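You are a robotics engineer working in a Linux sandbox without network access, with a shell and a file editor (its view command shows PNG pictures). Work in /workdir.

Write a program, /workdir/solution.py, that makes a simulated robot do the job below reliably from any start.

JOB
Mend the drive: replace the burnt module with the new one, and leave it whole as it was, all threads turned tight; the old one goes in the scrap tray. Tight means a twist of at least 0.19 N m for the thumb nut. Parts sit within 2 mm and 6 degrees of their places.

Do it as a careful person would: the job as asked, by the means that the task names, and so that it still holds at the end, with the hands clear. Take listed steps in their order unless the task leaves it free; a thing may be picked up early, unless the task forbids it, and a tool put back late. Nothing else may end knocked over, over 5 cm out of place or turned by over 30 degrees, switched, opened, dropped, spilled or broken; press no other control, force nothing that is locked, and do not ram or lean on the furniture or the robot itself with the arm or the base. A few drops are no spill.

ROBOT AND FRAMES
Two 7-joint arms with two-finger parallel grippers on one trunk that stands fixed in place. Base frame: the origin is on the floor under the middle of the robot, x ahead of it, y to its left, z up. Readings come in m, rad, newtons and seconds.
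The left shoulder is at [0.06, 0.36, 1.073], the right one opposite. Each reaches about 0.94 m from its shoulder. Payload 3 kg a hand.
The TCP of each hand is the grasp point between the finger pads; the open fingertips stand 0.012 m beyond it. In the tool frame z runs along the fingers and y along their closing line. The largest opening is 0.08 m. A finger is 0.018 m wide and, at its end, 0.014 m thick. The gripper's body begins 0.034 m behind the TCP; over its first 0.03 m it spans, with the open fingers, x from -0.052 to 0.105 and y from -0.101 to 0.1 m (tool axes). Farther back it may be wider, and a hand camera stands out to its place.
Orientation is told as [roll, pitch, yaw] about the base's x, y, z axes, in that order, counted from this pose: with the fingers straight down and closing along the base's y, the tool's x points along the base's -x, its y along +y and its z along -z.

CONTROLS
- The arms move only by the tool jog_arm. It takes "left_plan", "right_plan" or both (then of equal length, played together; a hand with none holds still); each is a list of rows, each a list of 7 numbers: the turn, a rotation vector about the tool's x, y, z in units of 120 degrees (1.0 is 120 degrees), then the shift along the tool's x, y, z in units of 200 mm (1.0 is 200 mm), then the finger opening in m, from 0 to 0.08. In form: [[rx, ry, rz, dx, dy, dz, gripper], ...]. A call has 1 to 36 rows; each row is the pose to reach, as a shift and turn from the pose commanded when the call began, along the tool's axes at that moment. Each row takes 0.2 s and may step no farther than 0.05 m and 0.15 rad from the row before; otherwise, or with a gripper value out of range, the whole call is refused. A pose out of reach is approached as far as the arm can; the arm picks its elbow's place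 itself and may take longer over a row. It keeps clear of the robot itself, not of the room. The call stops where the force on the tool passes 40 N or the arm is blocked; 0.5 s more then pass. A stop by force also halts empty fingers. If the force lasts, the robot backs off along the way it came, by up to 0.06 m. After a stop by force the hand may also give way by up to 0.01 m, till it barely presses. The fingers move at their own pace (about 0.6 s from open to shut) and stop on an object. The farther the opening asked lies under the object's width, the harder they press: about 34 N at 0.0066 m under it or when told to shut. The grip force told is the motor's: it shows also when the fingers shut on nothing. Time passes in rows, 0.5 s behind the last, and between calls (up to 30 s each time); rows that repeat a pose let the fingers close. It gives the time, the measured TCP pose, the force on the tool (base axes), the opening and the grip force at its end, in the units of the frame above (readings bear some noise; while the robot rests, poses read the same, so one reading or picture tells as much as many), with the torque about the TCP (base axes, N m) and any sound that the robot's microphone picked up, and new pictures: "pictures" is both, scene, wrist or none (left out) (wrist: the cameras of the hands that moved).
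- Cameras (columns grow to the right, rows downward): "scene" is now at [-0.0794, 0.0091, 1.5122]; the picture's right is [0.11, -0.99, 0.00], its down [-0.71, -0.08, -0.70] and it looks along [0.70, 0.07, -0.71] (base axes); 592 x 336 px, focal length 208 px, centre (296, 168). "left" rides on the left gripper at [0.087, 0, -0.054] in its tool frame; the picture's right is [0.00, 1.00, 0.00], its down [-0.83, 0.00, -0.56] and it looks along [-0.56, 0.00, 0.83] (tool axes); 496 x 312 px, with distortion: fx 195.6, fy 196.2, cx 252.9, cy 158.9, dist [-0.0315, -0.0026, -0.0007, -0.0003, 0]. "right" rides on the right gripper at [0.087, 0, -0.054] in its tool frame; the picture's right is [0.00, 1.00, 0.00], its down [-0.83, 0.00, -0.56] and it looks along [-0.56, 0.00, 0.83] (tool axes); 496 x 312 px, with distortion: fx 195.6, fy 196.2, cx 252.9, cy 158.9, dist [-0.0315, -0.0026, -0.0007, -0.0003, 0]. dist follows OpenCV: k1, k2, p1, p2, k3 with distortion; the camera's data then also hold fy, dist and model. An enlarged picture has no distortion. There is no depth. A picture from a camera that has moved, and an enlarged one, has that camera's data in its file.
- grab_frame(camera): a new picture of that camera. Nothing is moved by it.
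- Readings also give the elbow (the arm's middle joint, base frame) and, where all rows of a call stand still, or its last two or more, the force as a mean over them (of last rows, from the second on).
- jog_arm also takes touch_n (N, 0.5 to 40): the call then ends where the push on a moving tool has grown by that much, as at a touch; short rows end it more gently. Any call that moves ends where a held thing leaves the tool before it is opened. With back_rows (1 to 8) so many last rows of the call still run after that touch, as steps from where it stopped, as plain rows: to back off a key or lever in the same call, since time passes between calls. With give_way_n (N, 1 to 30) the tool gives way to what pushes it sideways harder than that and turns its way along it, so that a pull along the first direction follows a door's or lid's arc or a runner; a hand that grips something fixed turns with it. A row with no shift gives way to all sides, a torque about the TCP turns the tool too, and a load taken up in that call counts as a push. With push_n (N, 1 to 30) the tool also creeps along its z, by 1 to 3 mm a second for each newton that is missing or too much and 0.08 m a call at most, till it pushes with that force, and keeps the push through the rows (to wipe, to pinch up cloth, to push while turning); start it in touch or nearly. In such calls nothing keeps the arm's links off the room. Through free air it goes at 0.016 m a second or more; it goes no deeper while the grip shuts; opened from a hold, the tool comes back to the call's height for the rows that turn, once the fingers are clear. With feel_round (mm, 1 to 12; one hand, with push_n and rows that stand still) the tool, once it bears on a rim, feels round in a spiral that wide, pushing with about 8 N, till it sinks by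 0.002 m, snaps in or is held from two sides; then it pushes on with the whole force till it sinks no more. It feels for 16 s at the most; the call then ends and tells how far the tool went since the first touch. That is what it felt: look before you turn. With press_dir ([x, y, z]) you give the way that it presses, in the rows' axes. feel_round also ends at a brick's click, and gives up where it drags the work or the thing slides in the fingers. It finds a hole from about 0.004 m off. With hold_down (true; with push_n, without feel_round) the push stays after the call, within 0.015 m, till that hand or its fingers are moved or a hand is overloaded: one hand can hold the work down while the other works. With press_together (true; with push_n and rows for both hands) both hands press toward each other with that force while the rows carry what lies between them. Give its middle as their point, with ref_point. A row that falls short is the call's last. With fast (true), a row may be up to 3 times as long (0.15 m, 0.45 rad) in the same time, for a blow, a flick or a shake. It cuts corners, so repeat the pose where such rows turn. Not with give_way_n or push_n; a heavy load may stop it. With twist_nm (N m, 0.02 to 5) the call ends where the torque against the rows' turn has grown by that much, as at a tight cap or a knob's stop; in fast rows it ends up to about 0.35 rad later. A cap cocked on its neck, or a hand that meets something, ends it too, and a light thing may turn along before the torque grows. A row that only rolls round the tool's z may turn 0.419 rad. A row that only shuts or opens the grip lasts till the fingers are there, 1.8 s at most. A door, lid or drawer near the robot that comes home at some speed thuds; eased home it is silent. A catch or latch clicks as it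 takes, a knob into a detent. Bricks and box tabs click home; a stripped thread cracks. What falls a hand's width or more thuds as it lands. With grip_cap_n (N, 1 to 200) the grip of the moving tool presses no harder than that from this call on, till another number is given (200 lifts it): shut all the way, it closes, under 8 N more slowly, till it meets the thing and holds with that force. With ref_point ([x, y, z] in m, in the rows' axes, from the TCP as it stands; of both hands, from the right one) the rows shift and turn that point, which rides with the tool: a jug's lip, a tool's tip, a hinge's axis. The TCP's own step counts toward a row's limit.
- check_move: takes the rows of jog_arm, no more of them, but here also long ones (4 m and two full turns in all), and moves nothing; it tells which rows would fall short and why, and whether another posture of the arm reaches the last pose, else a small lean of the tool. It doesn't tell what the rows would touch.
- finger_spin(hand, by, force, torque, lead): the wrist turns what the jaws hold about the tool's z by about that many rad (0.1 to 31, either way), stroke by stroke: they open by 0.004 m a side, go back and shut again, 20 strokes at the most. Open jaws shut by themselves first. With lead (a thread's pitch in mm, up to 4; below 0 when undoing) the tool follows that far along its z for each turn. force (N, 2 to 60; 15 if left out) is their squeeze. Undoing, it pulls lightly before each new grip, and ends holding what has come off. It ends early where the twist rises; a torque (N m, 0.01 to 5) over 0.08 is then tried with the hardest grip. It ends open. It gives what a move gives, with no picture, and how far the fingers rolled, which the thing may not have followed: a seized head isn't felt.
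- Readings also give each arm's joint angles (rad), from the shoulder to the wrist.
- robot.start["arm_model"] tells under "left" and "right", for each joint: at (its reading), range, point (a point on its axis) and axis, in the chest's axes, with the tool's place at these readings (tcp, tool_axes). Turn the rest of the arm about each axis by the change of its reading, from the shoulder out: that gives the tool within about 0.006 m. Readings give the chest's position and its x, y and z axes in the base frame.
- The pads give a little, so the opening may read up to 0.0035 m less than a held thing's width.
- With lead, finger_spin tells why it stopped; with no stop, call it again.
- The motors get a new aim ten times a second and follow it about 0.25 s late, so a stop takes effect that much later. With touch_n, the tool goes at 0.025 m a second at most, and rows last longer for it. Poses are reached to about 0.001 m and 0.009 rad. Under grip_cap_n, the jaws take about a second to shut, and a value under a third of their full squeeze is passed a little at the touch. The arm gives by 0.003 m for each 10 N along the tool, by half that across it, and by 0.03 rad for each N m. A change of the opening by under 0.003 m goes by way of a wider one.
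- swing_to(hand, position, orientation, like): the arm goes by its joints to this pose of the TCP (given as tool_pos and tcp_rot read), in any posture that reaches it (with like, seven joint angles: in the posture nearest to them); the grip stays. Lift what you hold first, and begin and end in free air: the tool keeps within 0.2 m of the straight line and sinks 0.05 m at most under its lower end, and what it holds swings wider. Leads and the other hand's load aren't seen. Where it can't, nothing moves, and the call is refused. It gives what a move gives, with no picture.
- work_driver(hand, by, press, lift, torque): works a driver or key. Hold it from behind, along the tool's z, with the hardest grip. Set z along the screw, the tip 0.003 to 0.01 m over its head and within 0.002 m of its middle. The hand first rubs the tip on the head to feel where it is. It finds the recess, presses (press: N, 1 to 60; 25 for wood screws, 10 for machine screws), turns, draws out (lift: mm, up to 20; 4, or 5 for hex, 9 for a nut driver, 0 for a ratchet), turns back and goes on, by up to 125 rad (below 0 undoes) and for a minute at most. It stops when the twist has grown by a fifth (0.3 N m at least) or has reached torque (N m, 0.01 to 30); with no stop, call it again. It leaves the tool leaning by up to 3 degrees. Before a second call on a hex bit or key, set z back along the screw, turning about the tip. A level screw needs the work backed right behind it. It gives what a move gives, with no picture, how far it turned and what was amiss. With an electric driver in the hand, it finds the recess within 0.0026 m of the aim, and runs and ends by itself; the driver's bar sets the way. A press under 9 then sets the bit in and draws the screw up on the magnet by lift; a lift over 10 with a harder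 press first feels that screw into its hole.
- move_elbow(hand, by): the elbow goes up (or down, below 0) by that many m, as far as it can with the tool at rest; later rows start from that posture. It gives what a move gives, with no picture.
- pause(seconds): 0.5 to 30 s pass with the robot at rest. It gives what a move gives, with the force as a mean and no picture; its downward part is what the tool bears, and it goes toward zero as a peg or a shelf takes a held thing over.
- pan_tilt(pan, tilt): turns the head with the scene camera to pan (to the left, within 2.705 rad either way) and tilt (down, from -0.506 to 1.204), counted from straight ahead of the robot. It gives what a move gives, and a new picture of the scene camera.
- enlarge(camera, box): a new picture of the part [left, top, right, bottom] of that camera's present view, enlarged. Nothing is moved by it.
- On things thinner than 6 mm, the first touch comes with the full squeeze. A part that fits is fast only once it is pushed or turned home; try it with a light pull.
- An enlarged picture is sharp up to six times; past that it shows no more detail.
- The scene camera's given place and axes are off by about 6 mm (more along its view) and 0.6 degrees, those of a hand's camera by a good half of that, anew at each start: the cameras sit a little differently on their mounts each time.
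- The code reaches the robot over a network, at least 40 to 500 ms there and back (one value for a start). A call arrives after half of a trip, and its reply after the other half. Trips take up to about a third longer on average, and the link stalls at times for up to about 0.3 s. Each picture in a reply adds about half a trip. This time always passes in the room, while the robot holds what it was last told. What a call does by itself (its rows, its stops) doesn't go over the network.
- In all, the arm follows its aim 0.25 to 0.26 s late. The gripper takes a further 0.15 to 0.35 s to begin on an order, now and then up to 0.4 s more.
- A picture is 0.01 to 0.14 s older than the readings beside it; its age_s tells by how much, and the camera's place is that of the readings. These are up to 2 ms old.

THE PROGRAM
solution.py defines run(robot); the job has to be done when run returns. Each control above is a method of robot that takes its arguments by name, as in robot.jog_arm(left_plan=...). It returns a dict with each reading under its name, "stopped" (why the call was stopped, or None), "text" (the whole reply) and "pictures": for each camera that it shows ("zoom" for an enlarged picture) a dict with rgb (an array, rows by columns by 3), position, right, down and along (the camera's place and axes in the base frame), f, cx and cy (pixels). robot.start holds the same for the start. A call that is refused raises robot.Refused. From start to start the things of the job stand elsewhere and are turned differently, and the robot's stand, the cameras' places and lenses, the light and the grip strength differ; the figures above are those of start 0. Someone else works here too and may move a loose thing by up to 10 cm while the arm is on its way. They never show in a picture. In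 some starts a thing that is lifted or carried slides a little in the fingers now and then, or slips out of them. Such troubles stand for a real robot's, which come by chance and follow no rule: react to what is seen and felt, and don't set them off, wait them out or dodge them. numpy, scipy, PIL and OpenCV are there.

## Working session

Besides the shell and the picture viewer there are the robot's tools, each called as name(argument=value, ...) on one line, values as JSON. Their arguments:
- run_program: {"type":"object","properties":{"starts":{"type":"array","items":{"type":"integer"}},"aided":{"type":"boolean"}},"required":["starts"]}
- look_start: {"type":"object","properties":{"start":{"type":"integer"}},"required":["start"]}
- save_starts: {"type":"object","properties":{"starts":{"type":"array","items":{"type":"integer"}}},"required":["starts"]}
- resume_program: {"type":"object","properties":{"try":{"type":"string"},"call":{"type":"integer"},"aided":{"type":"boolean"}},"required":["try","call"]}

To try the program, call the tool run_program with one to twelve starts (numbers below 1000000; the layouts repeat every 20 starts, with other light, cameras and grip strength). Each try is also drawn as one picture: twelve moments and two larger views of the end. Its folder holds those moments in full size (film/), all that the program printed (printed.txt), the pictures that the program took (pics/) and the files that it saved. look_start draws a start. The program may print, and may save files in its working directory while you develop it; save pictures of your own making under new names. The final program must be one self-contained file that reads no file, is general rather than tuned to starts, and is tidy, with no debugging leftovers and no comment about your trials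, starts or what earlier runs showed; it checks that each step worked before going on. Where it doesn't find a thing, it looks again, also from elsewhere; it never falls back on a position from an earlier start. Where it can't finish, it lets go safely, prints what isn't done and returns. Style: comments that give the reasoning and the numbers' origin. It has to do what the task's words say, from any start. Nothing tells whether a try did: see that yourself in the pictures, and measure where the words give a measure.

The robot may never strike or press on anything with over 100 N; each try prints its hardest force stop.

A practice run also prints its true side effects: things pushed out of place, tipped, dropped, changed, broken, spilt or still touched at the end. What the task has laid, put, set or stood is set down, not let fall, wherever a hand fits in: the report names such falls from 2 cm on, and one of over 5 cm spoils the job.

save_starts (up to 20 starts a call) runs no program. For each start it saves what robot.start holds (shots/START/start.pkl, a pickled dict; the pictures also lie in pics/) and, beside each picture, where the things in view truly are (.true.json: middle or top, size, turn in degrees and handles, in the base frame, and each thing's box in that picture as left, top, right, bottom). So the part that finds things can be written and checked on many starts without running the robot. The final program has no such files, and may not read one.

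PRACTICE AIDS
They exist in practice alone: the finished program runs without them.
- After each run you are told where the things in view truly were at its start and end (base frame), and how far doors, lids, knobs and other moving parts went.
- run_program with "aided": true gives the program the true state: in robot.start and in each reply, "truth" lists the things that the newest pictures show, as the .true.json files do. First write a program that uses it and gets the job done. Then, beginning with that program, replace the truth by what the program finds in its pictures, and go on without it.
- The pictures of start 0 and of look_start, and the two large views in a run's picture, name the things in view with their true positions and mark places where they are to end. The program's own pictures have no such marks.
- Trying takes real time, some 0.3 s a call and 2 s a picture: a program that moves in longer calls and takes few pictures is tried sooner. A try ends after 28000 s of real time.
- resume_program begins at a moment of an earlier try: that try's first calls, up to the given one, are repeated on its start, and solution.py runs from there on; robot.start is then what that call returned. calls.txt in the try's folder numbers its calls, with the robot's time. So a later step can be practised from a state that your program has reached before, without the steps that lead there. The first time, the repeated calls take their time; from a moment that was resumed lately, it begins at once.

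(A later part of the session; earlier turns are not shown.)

```bash
cd /workdir; cat src/c_eye.py src/d_hand.py
```

```text
# ---------------------------------------------------------------- pictures

MAT_RGB = np.array([115, 170, 140])  # the mat in even light; it is the white balance's reference
FAINT_EDGE = 0.03  # an edge this strong counts half; the cameras' grain stays well under it

# Hue (degrees), saturation and value ranges in a balanced picture.
COLOURS = {
    "green": ((105, 185), (0.12, 0.5), (0.2, 9)),
    "yellow": ((36, 68), (0.4, 1), (0.25, 9)),
    "blue": ((200, 255), (0.3, 1), (0.15, 9)),
    "red": ((-15, 13), (0.45, 1), (0.25, 9)),
    "copper": ((13, 36), (0.45, 1), (0.42, 9)),
    "pink": ((-40, 15), (0.08, 0.42), (0.5, 9)),
    "pale": ((0, 360), (0, 0.17), (0.3, 9)),
    "dark": ((0, 360), (0, 1), (0, 0.38)),
}


def sample(image, pixels, how=cv2.INTER_LINEAR):
    """The image's values at a table (rows x columns x 2) of pixel places; 0 outside."""
    return cv2.remap(image, np.float32(pixels), None, how)


def hull_mask(size, outlines):
    """A picture of the given (width, height) that is 1 within the hull of each set of pixels."""
    mask = np.zeros(size[::-1], np.uint8)
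    for pixels in outlines:
        cv2.fillConvexPoly(mask, cv2.convexHull(np.int32(np.round(pixels))), 1)
    return mask


class Camera:
    """A camera's geometry; mount is the true camera's pose in the told camera's frame."""

    def __init__(self, picture, mount):
        axes = np.column_stack([picture["right"], picture["down"], picture["along"]])
        self.told = frame(picture["position"], Rotation.from_matrix(axes).as_matrix())
        self.mount = mount
        self.focal = np.array([picture["f"], picture.get("fy", picture["f"])])
        self.centre = np.array([picture["cx"], picture["cy"]]) - 0.5  # told from the picture's corner
        self.dist = picture.get("dist", np.zeros(5))
        self.size = np.array(picture["rgb"].shape[1::-1])

    @property
    def pose(self):
        return self.told @ self.mount

    @property
    def eye(self):
        return self.pose[:3, 3]

    def project(self, points):
        local = carry(inv(self.pose), points)
        depth = np.maximum(local[..., 2], 0.01)
        x, y = local[..., 0] / depth, local[..., 1] / depth
        k1, k2, p1, p2, _ = self.dist
        r2 = np.minimum(x * x + y * y, 3.5)  # the lens's formula folds back beyond the picture
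        radial = 1 + k1 * r2 + k2 * r2 * r2
        bent = np.stack([x * radial + 2 * p1 * x * y + p2 * (r2 + 2 * x * x),
                         y * radial + 2 * p2 * x * y + p1 * (r2 + 2 * y * y)], -1)
        return self.centre + self.focal * bent

    def scale(self, points):
        """Pixels per m at these points."""
        return self.focal[0] / np.maximum(carry(inv(self.pose), points)[..., 2], 0.01)

    def normals(self, points, tangents):
        along = self.project(points + tangents * 1e-4) - self.project(points)
        return along[:, ::-1] * (1, -1) / (length(along)[:, None] + 1e-12)


class View(Camera):
    """A picture with its camera."""

    def __init__(self, picture, mount, balance=1.0):
        super().__init__(picture, mount)
        self.rgb = np.float32(picture["rgb"] * balance / 255)
        self.hsv = cv2.cvtColor(cv2.GaussianBlur(self.rgb, (0, 0), 0.7), cv2.COLOR_RGB2HSV)
        self.hand = []  # (shape, pose) of the fingers and of what they hold
        self.others = []  # the same for all else that may stand in the way
        # The structure tensor tells how strong an edge of any given direction is. The root
        # lifts the faint edges on the black parts.
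        smooth = cv2.GaussianBlur(np.sqrt(self.rgb / self.rgb.mean() + 0.02), (0, 0), 0.7)
        gx, gy = (cv2.Scharr(smooth, cv2.CV_32F, *way) / 32 for way in ((1, 0), (0, 1)))
        self.tensor = np.dstack([(gx * gx - gy * gy).sum(2), (2 * gx * gy).sum(2)])

    def coloured(self, *names):
        """A picture that is 1 where one of these colours is."""
        hue, saturation, value = np.moveaxis(self.hsv, 2, 0)
        found = np.zeros(hue.shape, bool)
        for (h0, h1), (s0, s1), (v0, v1) in (COLOURS[name] for name in names):
            found |= (((hue - h0) % 360 <= h1 - h0) & (s0 <= saturation) & (saturation <= s1)
                      & (v0 <= value) & (value <= v1))
        return np.float32(found)

    def shows(self, points, bodies=()):
        pixels = self.project(points)
        seen = ((pixels > 3) & (pixels < self.size - 4)).all(-1)
        for shape, pose in [*bodies, *self.hand, *self.others]:
            seen[seen] = ~shape.hides(pose, points[seen], self.eye)
        return seen

    def edges(self, bodies):
        """The points of the bodies' edges that the picture should show, and their directions."""
        parts = [shape.outline(pose, self.eye) for shape, pose in bodies]
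        points, tangents = (np.vstack(part) for part in zip(*parts))
        seen = self.shows(points, bodies)
        return points[seen], tangents[seen]

    def nearest_edges(self, points, normals, slack):
        """For each point: pixels along its normal to the likeliest edge, and how well that fits (0 to 1)."""
        sigma = np.maximum(slack * self.scale(points), 0.7)[:, None]
        steps = spread(min(2.5 * sigma.max() + 1, 40), 0.5)
        across = sample(self.tensor, self.project(points)[:, None] + steps[:, None] * normals[:, None])
        nx, ny = normals.T[..., None]
        energy = np.maximum(across[..., 0] * (nx * nx - ny * ny) + across[..., 1] * 2 * nx * ny, 0)
        before, here, after = energy[:, :-4], energy[:, 2:-2], energy[:, 4:]
        peak = (here > energy[:, 1:-3]) & (here >= energy[:, 3:-1])
        between = (after - before) / (2 * (2 * here - before - after) + 1e-12)
        offset = steps[2:-2] + np.clip(between, -0.5, 0.5)
        fit = peak * here / (here + FAINT_EDGE ** 2) * np.exp(-0.5 * (offset / sigma) ** 2)
        best = np.arange(len(points)), fit.argmax(1)
        return offset[best], fit[best]

    def edge_maps(self, blur):
        """For eight directions of the normal: how near each pixel is to such an edge."""
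        maps = []
        for angle in np.arange(8) * np.pi / 4:
            energy = np.maximum(self.tensor @ np.float32([np.cos(angle), np.sin(angle)]) - 0.5 * length(self.tensor), 0)
            near = cv2.dilate(energy / (energy + FAINT_EDGE ** 2), np.ones((2 * int(blur / 2) + 1,) * 2))
            near = cv2.GaussianBlur(near, (0, 0), blur / 2)
            maps.append(near - 0.5 * cv2.blur(near, (int(8 * blur) + 3,) * 2))  # clutter counts less
        return np.pad(maps, ((0, 0), (1, 1), (1, 1)))


# ---------------------------------------------------------------- fitting shapes to pictures

def placed(parts, pose):
    return [(shape, pose @ where) for shape, where in parts]


def scan(view, parts, poses, shifts, step, keep):
    """Try each pose at each shift, step apart. Returns the best few poses that differ from each other."""
    maps = view.edge_maps(max(1.0, 0.6 * step * view.scale(poses[0][:3, 3])))
    tries = []
    for pose in poses:
        points, tangents = view.edges(placed(parts, pose))
        if len(points) < 20:
            continue
        some = np.linspace(0, len(points) - 1, min(len(points), 160)).astype(int)
        nx, ny = view.normals(points[some], tangents[some]).T
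        way = np.round(np.arctan2(ny, nx) * 8 / np.pi).astype(int) % 8
        pixels = np.clip(view.project(points[some] + shifts[:, None]) + 1.5, 0, view.size + 1).astype(int)
        scores = maps[way, pixels[..., 1], pixels[..., 0]].mean(1) * len(points) / (len(points) + 20)
        tries += [(scores[k], frame(shifts[k]) @ pose) for k in np.argsort(-scores)[:8]]
    best = []
    for _, pose in sorted(tries, key=lambda entry: -entry[0]):
        if all(np.any(np.array(apart(pose, other)) > (1.5 * step, 12 * DEG)) for other in best):
            best.append(pose)
            if len(best) == keep:
                break
    return best


def twist_rows(points, pulls, about):
    """How far small turns and shifts of the frame about move the points along the pulls."""
    return np.hstack([np.cross(points - about[:3, 3], pulls) @ about[:3, :3], pulls @ about[:3, :3]])


def nudged(pose, twist):
    return pose @ frame(twist[3:]) @ turn(twist[:3])


def refine(views, parts, pose, freedom, axes=None, slack=1.5 * MM, mount_freedom=np.zeros(6)):
    """Slide the parts, (shape, place in pose) each, onto the pictures' edges by Gauss-Newton steps.

    freedom is the expected error of pose: three turns and three shifts, in the given axes or else the
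    base's. With mount_freedom the camera's mount is fitted too. Edges are first sought within slack, in
    the end within 0.3 mm. Returns the share of the edges that the pictures bear out, and the pose.
    """
    about = frame(pose[:3, 3], None if axes is None else axes[:3, :3])
    place = inv(about) @ pose
    prior = np.concatenate([freedom, mount_freedom])
    total, fits = np.zeros(12), np.zeros(1)
    for slack in np.geomspace(slack, 0.3 * MM, 2 + int(2 * np.log(slack / (0.3 * MM)))):
        edges = [(view, *view.edges(placed(parts, about @ place))) for view in views]
        edges = [(view, carry(inv(about), points), tangents @ about[:3, :3])
                 for view, points, tangents in edges if len(points) >= 20]
        if not edges:
            return 0.0, pose
        for _ in range(3):
            rows, offsets, fits = [], [], []
            for view, points, tangents in edges:
                points = carry(about, points)
                pixels, scale = view.project(points), view.scale(points)
                normals = view.normals(points, tangents @ about[:3, :3].T)
                offset, fit = view.nearest_edges(points, normals, slack)
                pulls = np.stack([((view.project(points + 1e-5 * axis) - pixels) * normals).sum(1)
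                                  for axis in np.eye(3)], 1) / (1e-5 * scale[:, None])
                rows.append(np.hstack([twist_rows(points, pulls, about), -twist_rows(points, pulls, view.pose)]))
                offsets.append(offset / scale)
                fits.append(fit)
            rows, offsets, fits = np.vstack(rows) * prior, np.concatenate(offsets), np.concatenate(fits)
            weighted = rows.T * fits / (1.5 * slack) ** 2
            step = np.linalg.solve(weighted @ rows + np.eye(12), weighted @ offsets - total)
            total += step
            about = nudged(about, (step * prior)[:6])
            for view in views:
                view.mount = nudged(view.mount, (step * prior)[6:])
    return fits.sum() / (len(fits) + 10), about @ place


# ---------------------------------------------------------------- the hand

WIDE = 0.08
SHOULDER = np.array([0.06, 0.36])
REACH = 0.78  # with the fingers down the left arm is stretched at 0.805 m from its shoulder
WRIST_MIDDLE = -0.75  # the last joint runs from -3.65 to 2.08 rad
WRIST_PLAY = 2.35  # a stroke from -3.1 to 1.6 rad is six of the nut's eight flats
FINGERS_DOWN = turn((0, np.pi, 0))


class Trouble(Exception):
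    """A step went wrong; it may be tried again."""


def tool(position, yaw, lean=0.0):
    """A tool pose with the fingers down. The camera trails the heading; lean tips the hand towards it."""
    return standing(position, yaw) @ FINGERS_DOWN @ turn((0, -lean, 0))


def backed(pose, back, up):
    """The tool pose drawn back, level, to its camera's side, and raised."""
    yaw = yaw_of(pose)
    return frame((-back * np.cos(yaw), -back * np.sin(yaw), up)) @ pose


def bearing(position):
    """The heading at which the last joint reads zero; it was read off the arm at several places."""
    return np.arctan2(position[1] - SHOULDER[1], position[0] - SHOULDER[0]) - 0.06


def wrist_of(pose):
    return WRIST_MIDDLE + wrap(yaw_of(pose) - bearing(pose[:3, 3]) - WRIST_MIDDLE)


def stretch_of(pose):
    """How far out from the shoulder the wrist is, some 0.2 m behind the TCP."""
    return length(carry(pose, (0, 0, -0.2))[:2] - SHOULDER)


def within_reach(position):
    out = np.array(position[:2]) - SHOULDER
    return np.array([*(SHOULDER + out * min(1, REACH / length(out))), position[2]])


def between(start, end, step, angle):
    """Poses from start (left out) to end. The heading turns the way that the wrist's range allows."""
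    yaws = [wrist_of(pose) + bearing(pose[:3, 3]) for pose in (start, end)]
    first, last = (turn(-UP * yaw) @ frame(axes=pose[:3, :3]) for yaw, pose in zip(yaws, (start, end)))
    tip, shift = rotvec_of(inv(first) @ last), end[:3, 3] - start[:3, 3]
    count = int(np.ceil(max(length(shift) / step, np.hypot(yaws[1] - yaws[0], length(tip)) / angle, 1)))
    return [standing(start[:3, 3] + share * shift, yaws[0] + share * (yaws[1] - yaws[0])) @ first @ turn(share * tip)
            for share in np.arange(1, count + 1) / count]


class Hand:
    """One arm's moves and readings."""

    def __init__(self, robot, side):
        self.robot, self.side, self.opening = robot, side, WIDE
        self.read(robot.start)

    def read(self, reply):
        axes = Rotation.from_euler("xyz", reply[self.side + "_tcp_rot"]).as_matrix()
        self.pose = frame(reply[self.side + "_tool_pos"], axes) @ FINGERS_DOWN
        self.gap = reply[self.side + "_finger_gap"]
        self.wrist = reply[self.side + "_joint angles"][6]
        self.twist = reply[self.side + "_torque"][2]  # what a nut sets against being tightened

    def play(self, rows, **options):
        """Run rows of (turn in rad, shift in m, opening). Returns why they were stopped, if so."""
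        plan = [[float(value) for value in (*np.divide(spin, 120 * DEG), *np.divide(shift, 0.2), opening)]
                for spin, shift, opening in rows]
        reply = self.robot.jog_arm(**{self.side + "_plan": plan}, **options)
        self.read(reply)
        self.opening = rows[-1][2]
        return reply["stopped"]

    def move(self, *path, opening=None, step=0.04, **options):
        """Go through the poses, counting from the measured pose."""
        opening = self.opening if opening is None else opening
        poses = [pose for start, end in zip((self.pose, *path), path) for pose in between(start, end, step, 0.13)]
        while poses:
            steps = []
            while poses and len(steps) < 36 and (not steps or length(steps[-1][0]) < 2.8):
                ahead = inv(self.pose) @ poses.pop(0)
                steps.append((rotvec_of(ahead), ahead[:3, 3], opening))
            stopped = self.play(steps, **options)
            if stopped:
                return stopped
        return None

    def grip(self, opening):
        return self.play([((0, 0, 0), (0, 0, 0), opening)])

    def roll(self, angle, opening, pitch=0.0, step=0.41, **options):
        """Set the fingers, then roll about them (clockwise from above), following a thread of that pitch."""
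        count = int(np.ceil(abs(angle) / step))
        angles = np.linspace(0, angle, count + 1)[0 if opening != self.opening else 1:]
        return self.play([(UP * part, UP * part * pitch / (2 * np.pi), opening) for part in angles], **options)
```

```bash
cd /workdir; cat src/e_bench.py src/f_look.py
```

```text
# ---------------------------------------------------------------- the things and the bench

class Thing:
    """Something of the job. Its pose is kept relative to its carrier: the drive, the tray, the hand or none."""

    def __init__(self, name, shape, size, colours, seat=None, grips=(), width=0.0, symmetry=2, sides=()):
        self.name, self.shape = name, shape
        self.top_colours, self.colours = colours, colours + sides
        self.size = np.array(size) * MM
        self.seat = None if seat is None else frame(np.array(seat) * MM)  # its place in the drive
        self.grips, self.width = grips, width  # tool poses in its own frame, and its width between the pads
        self.symmetry = symmetry  # how often it looks the same in a full turn; 0 if it is round
        self.carrier, self.local = None, None
        self.lost = False

    @property
    def pose(self):
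        return self.local if self.carrier is None else self.carrier.pose @ self.local

    @property
    def middle(self):
        return carry(self.pose, UP * self.size[2] / 2)

    def put(self, pose, carrier=None):
        self.carrier, self.lost = carrier, False
        self.local = pose if carrier is None else inv(carrier.pose) @ pose

    def filling(self, step):
        """Points all through its box, in its own frame."""
        xs, ys, zs = (np.linspace(-side / 2, side / 2, 2 + int(side / step)) for side in self.size)
        return grid(xs, ys, zs + self.size[2] / 2)


def module(name, colours, sides=()):
    # The studs are in the way of an upright hand. So it takes the module's near end, the fingertips
    # 14 mm from the middle and 7 mm over the foot (the socket is 4 high), and leans away from the studs.
    lean = 17 * DEG
    grips = [backed(tool((0, 0, 6.8 * MM), yaw, lean), 14.2 * MM, 0) @ frame((0, 0, -12 * MM))
             for yaw in (np.pi / 2, -np.pi / 2)]
    return Thing(name, module_shape(), (40, 32, 14), colours, (0, 0, BOARD_TOP), grips, 0.040, sides=sides)


def layer(name, shape, height, colours, foot, grip_height):
    grips = [tool((0, 0, grip_height * MM), yaw) for yaw in (0, np.pi)]
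    return Thing(name, shape, (88, 50, height), colours, (0, 0, foot), grips, 0.050)


def thumb_nut(name, side):
    # The fingertips stay 4 mm over the foot, clear of the guard. The rim grips as eight flats.
    grips = [tool((0, 0, 16 * MM), flat * np.pi / 4) for flat in range(8)]
    return Thing(name, nut_shape(), (26, 26, 15), ("pale",), (STUD_X * side, 0, 83), grips, 0.0245, symmetry=0)


class Bench:
    """The bench from above, in cells of 2 mm: where there is free mat, and how high things stand."""

    CELL = 2 * MM
    CORNER = np.array([0.1, -0.6])
    SIZE = (560, 700)

    def __init__(self):
        xs, ys = (corner + np.arange(count) * self.CELL for corner, count in zip(self.CORNER, self.SIZE))
        self.places = np.dstack([*np.meshgrid(xs, ys), np.full(self.SIZE[::-1], BENCH)])
        self.mat = self.top = np.zeros(self.SIZE[::-1], bool)
        self.strangers = np.zeros(self.SIZE[::-1], np.float32)

    def cells(self, points):
        return (points[..., :2] - self.CORNER) / self.CELL

    def at(self, chart, points):
        column, row = np.moveaxis(np.clip(self.cells(points) + 0.5, 0, np.array(self.SIZE) - 1).astype(int), -1, 0)
        return chart[row, column]

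    def chart(self, view, image, height=0.0):
        """The image laid on a level plane at that height over the bench."""
        return sample(image, view.project(self.places + UP * height))

    def distance(self, region):
        """For each cell of the region, the way to the nearest cell outside it."""
        return cv2.distanceTransform(np.uint8(region), cv2.DIST_L2, 5) * self.CELL

    def see_mat(self, views):
        """The mat is the largest green patch, and the bench top is the rectangle round it."""
        green = np.any([self.chart(view, view.coloured("green")) > 0.7 for view in views], 0)
        count, labels, stats, _ = cv2.connectedComponentsWithStats(
            cv2.morphologyEx(np.uint8(green), cv2.MORPH_OPEN, np.ones((3, 3))))
        if count < 2 or stats[1:, cv2.CC_STAT_AREA].max() * self.CELL ** 2 < 0.03:
            return False
        self.mat = labels == 1 + stats[1:, cv2.CC_STAT_AREA].argmax()
        self.corners = cv2.boxPoints(cv2.minAreaRect(cv2.findNonZero(np.uint8(self.mat))))
        self.top = hull_mask(self.SIZE, [self.corners]) > 0
        return True

    def see_strangers(self, views, bodies):
        """Whatever covers the mat and is none of the bodies gets a height that is on the safe side.

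        Such things (leaflets that lean back, a reel stand) are at most 0.27 m high and rise
        by less than 2 in 1 from 0.04 m at their foot.
        """
        hulls = [hull for shape, pose in bodies for hull in shape.hulls(pose)]
        shadows = [self.cells(view.eye + (hull - view.eye) * ((BENCH - view.eye[2]) / (hull[:, 2:] - view.eye[2])))
                   for view in views for hull in hulls]
        known = cv2.dilate(hull_mask(self.SIZE, shadows), np.ones((9, 9))) > 0
        covered = cv2.morphologyEx(np.uint8(self.top & ~self.mat & ~known), cv2.MORPH_OPEN, np.ones((11, 11))) > 0
        self.strangers = np.minimum(0.04 + 2 * self.distance(covered | ~self.top), 0.27) * covered

    def relief(self, bodies, margin):
        """The height of everything, each thing widened by margin."""
        chart = np.full(self.SIZE[::-1], BENCH, np.float32)
        for hull in sorted((hull for shape, pose in bodies for hull in shape.hulls(pose)), key=lambda h: h[:, 2].max()):
            cv2.fillConvexPoly(chart, cv2.convexHull(np.int32(np.round(self.cells(hull)))), float(hull[:, 2].max()))
        return cv2.dilate(np.maximum(chart, BENCH + self.strangers), np.ones((2 * round(margin / self.CELL) + 1,) * 2))

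    def headroom(self, relief, points):
        return (points[:, 2] - self.at(relief, points)).min()


# ---------------------------------------------------------------- knowing where things are

SEEN = 0.42  # true fits bear out over half of a thing's edges, chance fits a third at most
GLIMPSED = 0.3  # enough for a find from afar, which a closer look checks
LEVEL = np.array([0, 0, 0.03, 2 * MM, 2 * MM, 0])  # freedom of a thing that stands on a known height
LOOSE = np.array([0.12, 0.12, 0.05, 3 * MM, 3 * MM, 4 * MM])  # of a thing that lies anyhow
PINCHED = np.array([0.005, 0.05, 0.005, 2 * MM, 0.4 * MM, 2 * MM])  # between the pads, in the tool's axes
MOUNT = np.array([0.006, 0.006, 0.006, 4 * MM, 4 * MM, 5 * MM])  # the hand camera's stated error
SPARE = 0.014  # height kept free under hand and load, which may slide some 5 mm in the fingers


class Scene:
    """The things of the job, the looking for them, and moves that keep clear of them."""

    def __init__(self, robot):
        self.robot, self.hand, self.bench = robot, Hand(robot, "left"), Bench()
        self.lens = robot.start["pictures"]["left"]
        self.mount, self.balance, self.offsets = frame(), 1.0, []
        self.grasped = 0.0  # the fingers' gap when they took their load
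        self.drive = Thing("drive", drive_shape(), (150, 110, 20), ("blue", "yellow"), symmetry=1)
        self.tray = Thing("scrap tray", tray_shape(), (110, 90, 25), ("red",))
        self.plate = Thing("spares plate", plate_shape(), (70, 60, 8), ("pink", "copper"))
        self.burnt, self.new = module("burnt module", ("dark",)), module("new module", ("copper",), ("pale",))
        self.layers = [layer("heat sink", sink_shape(), 24, ("pale", "dark"), 34, 20),
                       layer("fan", fan_shape(), 15, ("dark", "red"), 58, 14.5),
                       layer("finger guard", guard_shape(), 10, ("yellow",), 73, 13.5)]
        self.nuts = [thumb_nut("first nut", 1), thumb_nut("second nut", -1)]
        self.parts = [self.burnt, self.new, *self.layers, *self.nuts]
        for part in (self.burnt, *self.layers, *self.nuts):
            part.carrier, part.local = self.drive, part.seat
        self.note_offset(self.lens)

    @property
    def held(self):
        return next((part for part in self.parts if part.carrier is self.hand), None)

    def group(self, thing):
        """The thing and what it carries."""
        return [thing] + [part for part in self.parts if part.carrier is thing]

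    def bodies(self, but=()):
        """(shape, pose) of what stands on the bench and has been found."""
        return [(thing.shape, thing.pose) for thing in (self.drive, self.tray, self.plate, *self.parts)
                if thing not in but and thing.carrier is not self.hand and not thing.lost
                and (thing.carrier or thing).local is not None]

    # ------------------------------------------------------------ pictures

    def note_offset(self, picture):
        """The camera's told pose is steadier than the tool's reading, so the tool's pose is taken from it."""
        told = Camera(picture, self.mount).told
        self.offsets.append(inv(self.hand.pose) @ told)
        mean = np.mean(self.offsets, 0)
        self.offset = frame(mean[:3, 3], Rotation.from_matrix(mean[:3, :3]).as_matrix())
        self.hand.pose = told @ inv(self.offset)

    def look(self, points=None):
        """A picture of the hand's camera, enlarged round the points if any are given."""
        if points is None:
            picture = self.robot.grab_frame(camera="left")["pictures"]["left"]
        else:
            camera = Camera(self.lens, self.mount)
            camera.told = self.hand.pose @ self.offset
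            pixels = np.clip(camera.project(points), 0, camera.size)
            half = camera.size / 2 * np.clip((np.ptp(pixels, axis=0) / camera.size).max(), 0.25, 1)
            middle = np.clip((pixels.min(0) + pixels.max(0)) / 2, half, camera.size - half)
            box = [int(round(side)) for side in (*(middle - half), *(middle + half))]
            picture = self.robot.enlarge(camera="left", box=box)["pictures"]["zoom"]
        self.note_offset(picture)
        view = View(picture, self.mount, self.balance)
        view.hand = [(fingers_shape(self.hand.gap), self.hand.pose)]
        if self.held:
            view.hand.append((self.held.shape, self.held.pose))
        return view

    def look_at(self, thing, margin=0.012):
        around = grid([-margin, margin], [-margin, margin], [-margin / 2, margin / 2])
        points = np.vstack([hull for member in self.group(thing) for hull in member.shape.hulls(member.pose)])
        return self.look((points[:, None] + around).reshape(-1, 3))

    # ------------------------------------------------------------ fitting

    def match(self, views, thing, poses, shifts, step, freedom, axes=None, keep=3):
        """The best fit, (score, pose), of the thing near any of the poses and shifts."""
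        parts = [(member.shape, frame() if member is thing else member.local) for member in self.group(thing)]
        for view in views:
            view.others = self.bodies(but=self.group(thing))
        fits = [refine(views, parts, pose, freedom, axes, slack=max(0.6 * step, 1.5 * MM))
                for pose in scan(views[0], parts, poses, shifts, step, keep)]
        fits = [(score * self.colour_share(views[0], thing, pose), pose) for score, pose in fits]
        return max(fits, key=lambda fit: fit[0], default=(0.0, poses[0]))

    @staticmethod
    def colour_share(view, thing, pose):
        """1 if the thing's colours cover a good part of it. Glare and mirrored mat may take the rest."""
        points = carry(pose, (thing.filling(thing.size[1] / 8) - UP * thing.size[2]) * (0.8, 0.8, 0.5) + UP * thing.size[2])
        points = points[view.shows(points)]
        if len(points) < 10:
            return 0.0
        return min(1.0, sample(view.coloured(*thing.colours), view.project(points)[None]).mean() / 0.25)

    @staticmethod
    def turned_as_before(thing, pose):
        """Of the poses that look alike, the one nearest to how the thing stood (or to the base's axes)."""
        before = frame() if thing.local is None else thing.pose
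        count = thing.symmetry or 360
        return min((pose @ turn(UP * 2 * np.pi * k / count) for k in range(count)), key=lambda p: apart(p, before)[1])

    def spot(self, thing, view=None):
        """Measure a thing that stands within some 10 mm of where it is expected. False if it doesn't."""
        view = view or self.look_at(thing)
        step = 2 * MM
        swings = spread(8 * DEG, min(4 * DEG, 2 * step / thing.size[0])) if thing.symmetry else [0]
        poses = [standing(thing.pose[:3, 3], yaw) @ frame(axes=thing.pose[:3, :3]) for yaw in swings]
        freedom = LEVEL if thing.symmetry else LEVEL * (1, 1, 0, 1, 1, 1)
        score, pose = self.match([view], thing, poses, grid(spread(0.01, step), spread(0.01, step), [0]), step, freedom)
        if score < SEEN:
            return False
        thing.put(pose, thing.carrier)
        if len(self.group(thing)) > 1:  # what it carries has some play, so its own edges have the last word
            view.others = self.bodies(but=[thing])
            thing.put(refine([view], [(thing.shape, frame())], pose, LEVEL, slack=0.6 * MM)[1])
        return True

    def nut_height(self, nut, view):
        """How high over its seat the nut stands on its stud, or None if it isn't there."""
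        seat = self.drive.pose @ nut.seat
        freedom = np.array([0.01, 0.01, 0, 0.2 * MM, 0.2 * MM, 2 * MM])
        score, pose = self.match([view], nut, [seat], grid([0], [0], np.arange(-2, 12) * MM), MM, freedom)
        if score < SEEN:
            return None
        height = pose[2, 3] - seat[2, 3]
        nut.put(standing(seat[:3, 3] + UP * height, yaw_of(nut.pose)), self.drive)
        return height

    def inspect_load(self):
        """Measure how the load sits in the fingers; it may have slid or swung about the closing line."""
        thing = self.held
        view = self.look_at(thing)
        view.hand = view.hand[:1]
        poses = [self.hand.pose @ turn((0, swing, 0)) @ thing.local for swing in spread(20 * DEG, 4 * DEG)]
        shifts = grid(spread(9 * MM, 1.5 * MM), [0], spread(9 * MM, 1.5 * MM)) @ self.hand.pose[:3, :3].T
        score, pose = self.match([view], thing, poses, shifts, 1.5 * MM, PINCHED, self.hand.pose, keep=4)
        if score < SEEN:
            raise Trouble(f"the {thing.name} isn't seen in the fingers")
        thing.put(pose, self.hand)

    # ------------------------------------------------------------ searching

    def likely_places(self, view, thing, colours):
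        """Where patches of the thing's colours and size lie, as points on whatever is under them."""
        others = [part for part in self.parts if part not in self.group(thing) and not part.lost
                  and (part.carrier or part).local is not None]
        hidden = [(part.shape, part.pose) for part in others] + view.hand
        hidden = hull_mask(view.size, [view.project(hull) for shape, pose in hidden for hull in shape.hulls(pose)])
        half = thing.size[2] / 2
        chart = self.bench.chart(view, view.coloured(*colours) * (1 - hidden), half)
        chart *= self.bench.top & (self.bench.strangers == 0)
        side = thing.size[1] / self.bench.CELL
        patch = cv2.GaussianBlur(chart, (0, 0), side / 3) - cv2.GaussianBlur(chart, (0, 0), side)
        rows, columns = np.nonzero((patch == cv2.dilate(patch, np.ones((int(side) | 1,) * 2))) & (patch > 0.06))
        relief = self.bench.relief(self.bodies(but=self.group(thing)), 0)
        places = []
        for k in np.argsort(-patch[rows, columns])[:5]:
            low = self.bench.places[rows[k], columns[k]] + UP * half
            ray = low + np.outer(np.linspace(0.1, 0, 101) / (view.eye[2] - low[2]), view.eye - low)
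            floor = self.bench.at(relief, ray)
            hit = np.argmax(ray[:, 2] - half <= floor + 1e-5) if thing in self.parts else -1
            places.append(ray[hit] - UP * half)
        return places

    @staticmethod
    def resting_poses(thing, place, tips, step):
        """The thing over the place, tipped in each of these ways and at all headings."""
        poses = []
        for tip in tips:
            tipped = turn(tip) @ frame(-UP * thing.size[2] / 2)
            low = min(hull[:, 2].min() for hull in thing.shape.hulls(tipped))
            flat = abs(tipped[2, 2]) > 0.99
            sweep = 2 * np.pi / (thing.symmetry or np.inf) if flat else 2 * np.pi
            yaws = np.arange(0, sweep + 1e-6, min(15 * DEG, 2.5 * step / thing.size[0]))
            poses += [standing(place - UP * low, yaw) @ tipped for yaw in yaws]
        return poses

    def search(self, view, thing, tips=((0, 0, 0),), freedom=LEVEL):
        """The best fit, (score, pose), of the thing anywhere in the picture."""
        reach = 0.006 + thing.size[0] / 8
        step = reach / 6
        shifts = grid(spread(reach, step), spread(reach, step), [0])
        places = self.likely_places(view, thing, thing.top_colours if len(tips) == 1 else thing.colours)
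        fits = [self.match([view], thing, self.resting_poses(thing, place, tips, step), shifts, step, freedom,
                           keep=1 + 2 * len(tips)) for place in places]
        return max(fits, key=lambda fit: fit[0], default=(0.0, frame()))

    def seek(self, thing):
        """Find a thing that was moved or has fallen: from above its last place, then from round about."""
        last = thing.pose[:3, 3]
        is_part = thing in self.parts
        if is_part:
            thing.put(thing.pose)
            thing.lost = True
        for ahead, aside, wrist in ((0, 0, -0.5), (0, 0, -2.2), (0, 0, 1.2), (-0.12, 0.15, -0.5), (-0.12, -0.15, -0.5),
                                    (0.1, 0.15, 0), (0.1, -0.15, -1)):
            heading = standing(last, bearing(last) + wrist)
            self.travel(tool(within_reach([*carry(heading, (ahead - 0.03, aside, 0))[:2], BENCH + 0.2]), yaw_of(heading)))
            view = self.look()
            if is_part:  # these may have been moved as well, and the part may lie on one of them
                for support in (self.drive, self.tray, self.plate):
                    if support.local is not None and view.shows(support.middle[None]).any():
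                        self.notice(support, view)
            for tips in (LYING, LEANING) if is_part else (LYING[:1],):
                score, pose = self.search(view, thing, tips, LOOSE if is_part else LEVEL)
                if score >= GLIMPSED and self.confirm(thing, pose, view):
                    return
        raise Trouble(f"the {thing.name} isn't found")

    def notice(self, thing, view):
        """Update a large thing's place from a wide picture, if that shows it."""
        if not self.spot(thing, view):
            score, pose = self.search(view, thing)
            if score >= SEEN:
                thing.put(self.turned_as_before(thing, pose))

    def confirm(self, thing, pose, wide):
        """Check a find from close by. Two directions of view settle how a loose part lies."""
        before, lost = thing.pose, thing.lost
        pose = self.turned_as_before(thing, pose)
        if thing not in self.parts:
            thing.put(pose)
            self.hover(thing, yaw_of(self.hand.pose))
            if self.spot(thing):
                return True
        else:
            thing.put(pose)
            views = []
            for wrist in (-1.5, 0.2):
                self.hover(thing, bearing(thing.middle) + wrist)
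                views.insert(0, self.look_at(thing, 0.02))
            rays = [(thing.middle - wide.eye) / length(thing.middle - wide.eye) * way for way in spread(0.03, 0.003)]
            shifts = (np.array(rays)[:, None] + grid(spread(4 * MM, 2 * MM), spread(4 * MM, 2 * MM), [0])).reshape(-1, 3)
            score, pose = self.match(views, thing, [pose], shifts, 2 * MM, LOOSE, keep=5)
            if score >= SEEN:
                thing.put(pose)
                return True
        thing.put(before)
        thing.lost = lost
        return False

    # ------------------------------------------------------------ moving about

    def cloud(self, opening):
        """The hand and its load as points in the tool's frame."""
        if self.held:
            return np.vstack([hand_cloud(self.hand.gap), carry(self.held.local, self.held.filling(4 * MM))])
        return np.vstack([hand_cloud(opening), hand_cloud(self.hand.gap)])

    def check_load(self):
        thing = self.held
        if thing and self.hand.gap < self.grasped - 0.006:
            thing.put(thing.pose)
            thing.lost = True
            raise Trouble(f"the {thing.name} slipped out of the fingers")

    def go(self, *path, **options):
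        """A move through free air."""
        stopped = self.hand.move(*path, **options)
        self.check_load()
        if stopped:
            raise Trouble(f"the arm was stopped: {stopped}")

    def touch(self, target, force, step=2 * MM):
        """A slow move that ends at a touch. Returns how far it fell short."""
        self.hand.move(target, step=step, touch_n=force)
        self.check_load()
        return self.hand.pose[2, 3] - target[2, 3]

    def settle(self, target):
        """The joints stick, so a move ends up to some mm off; small moves take that out."""
        for _ in range(3):
            self.go(target, step=0.01)
            distance, angle = apart(self.hand.pose, target)
            if distance < 0.7 * MM and angle < 0.008:
                return
        if distance > 3 * MM or angle > 0.03:
            raise Trouble("the hand doesn't get to its place")

    def travel(self, target, opening=None):
        """Go there as low as is safe, so that a load that slips has no long fall."""
        cloud = self.cloud(self.hand.opening if opening is None else opening)
        relief = self.bench.relief(self.bodies(), 8 * MM)
        poses = [self.hand.pose, *between(self.hand.pose, target, 0.008, 0.07)]
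        lowest = np.array([pose[2, 3] - self.bench.headroom(relief, carry(pose, cloud)) + SPARE for pose in poses])
        lowest[1:-1] = np.maximum(lowest[1:-1], np.maximum(lowest[:-2], lowest[2:]))  # the arm cuts corners
        lowest[[0, -1]] = np.maximum(lowest[[0, -1]], (poses[0][2, 3], target[2, 3]))
        corners = [0]  # of a string drawn taut over these heights
        while corners[-1] < len(poses) - 1:
            slopes = (lowest[corners[-1] + 1:] - lowest[corners[-1]]) / np.arange(1, len(poses) - corners[-1])
            corners.append(len(poses) - 1 - int(np.argmax(np.round(slopes[::-1], 5))))
        path = [raised(poses[k], lowest[k] - poses[k][2, 3]) for k in corners] + [target]
        path = [pose for last, pose in zip(poses[:1] + path, path) if pose is target or max(apart(last, pose)) > 1e-3]
        self.go(*path, opening=opening, step=0.025 if self.held else 0.04)

    def hover(self, thing, yaw, opening=WIDE):
        """Stand over the thing where the camera sees all of it between the fingers."""
        top = max(hull[:, 2].max() for member in self.group(thing.carrier or thing)
                  for hull in member.shape.hulls(member.pose))
        pose = tool(within_reach([*thing.middle[:2], top + 0.05]), yaw)
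        relief = self.bench.relief(self.bodies(), 8 * MM)
        room = self.bench.headroom(relief, carry(pose, self.cloud(opening)))
        self.travel(raised(pose, max(0, SPARE - room)), None if self.held else opening)

    def awkwardness(self, pose, cloud, relief):
        """A cost, about in m of extra way, for a tool pose that is cramped, far out or much turned."""
        return (30 * max(0, -self.bench.headroom(relief, carry(pose, cloud)))
                + 30 * max(0, stretch_of(pose) - REACH)
                + 2 * max(0, abs(wrist_of(pose) - WRIST_MIDDLE) - WRIST_PLAY - 0.2)
                + 0.02 * abs(wrist_of(pose) - self.hand.wrist))


# How a fallen part may lie: on a face, or else propped on something.
LYING = [(0, 0, 0), (np.pi, 0, 0), (np.pi / 2, 0, 0), (0, np.pi / 2, 0)]
LEANING = [angle * DEG * np.array(axis) for axis in ((1, 0, 0), (0, 1, 0)) for angle in (22, 45, 68, 112, 135, 158)]
```

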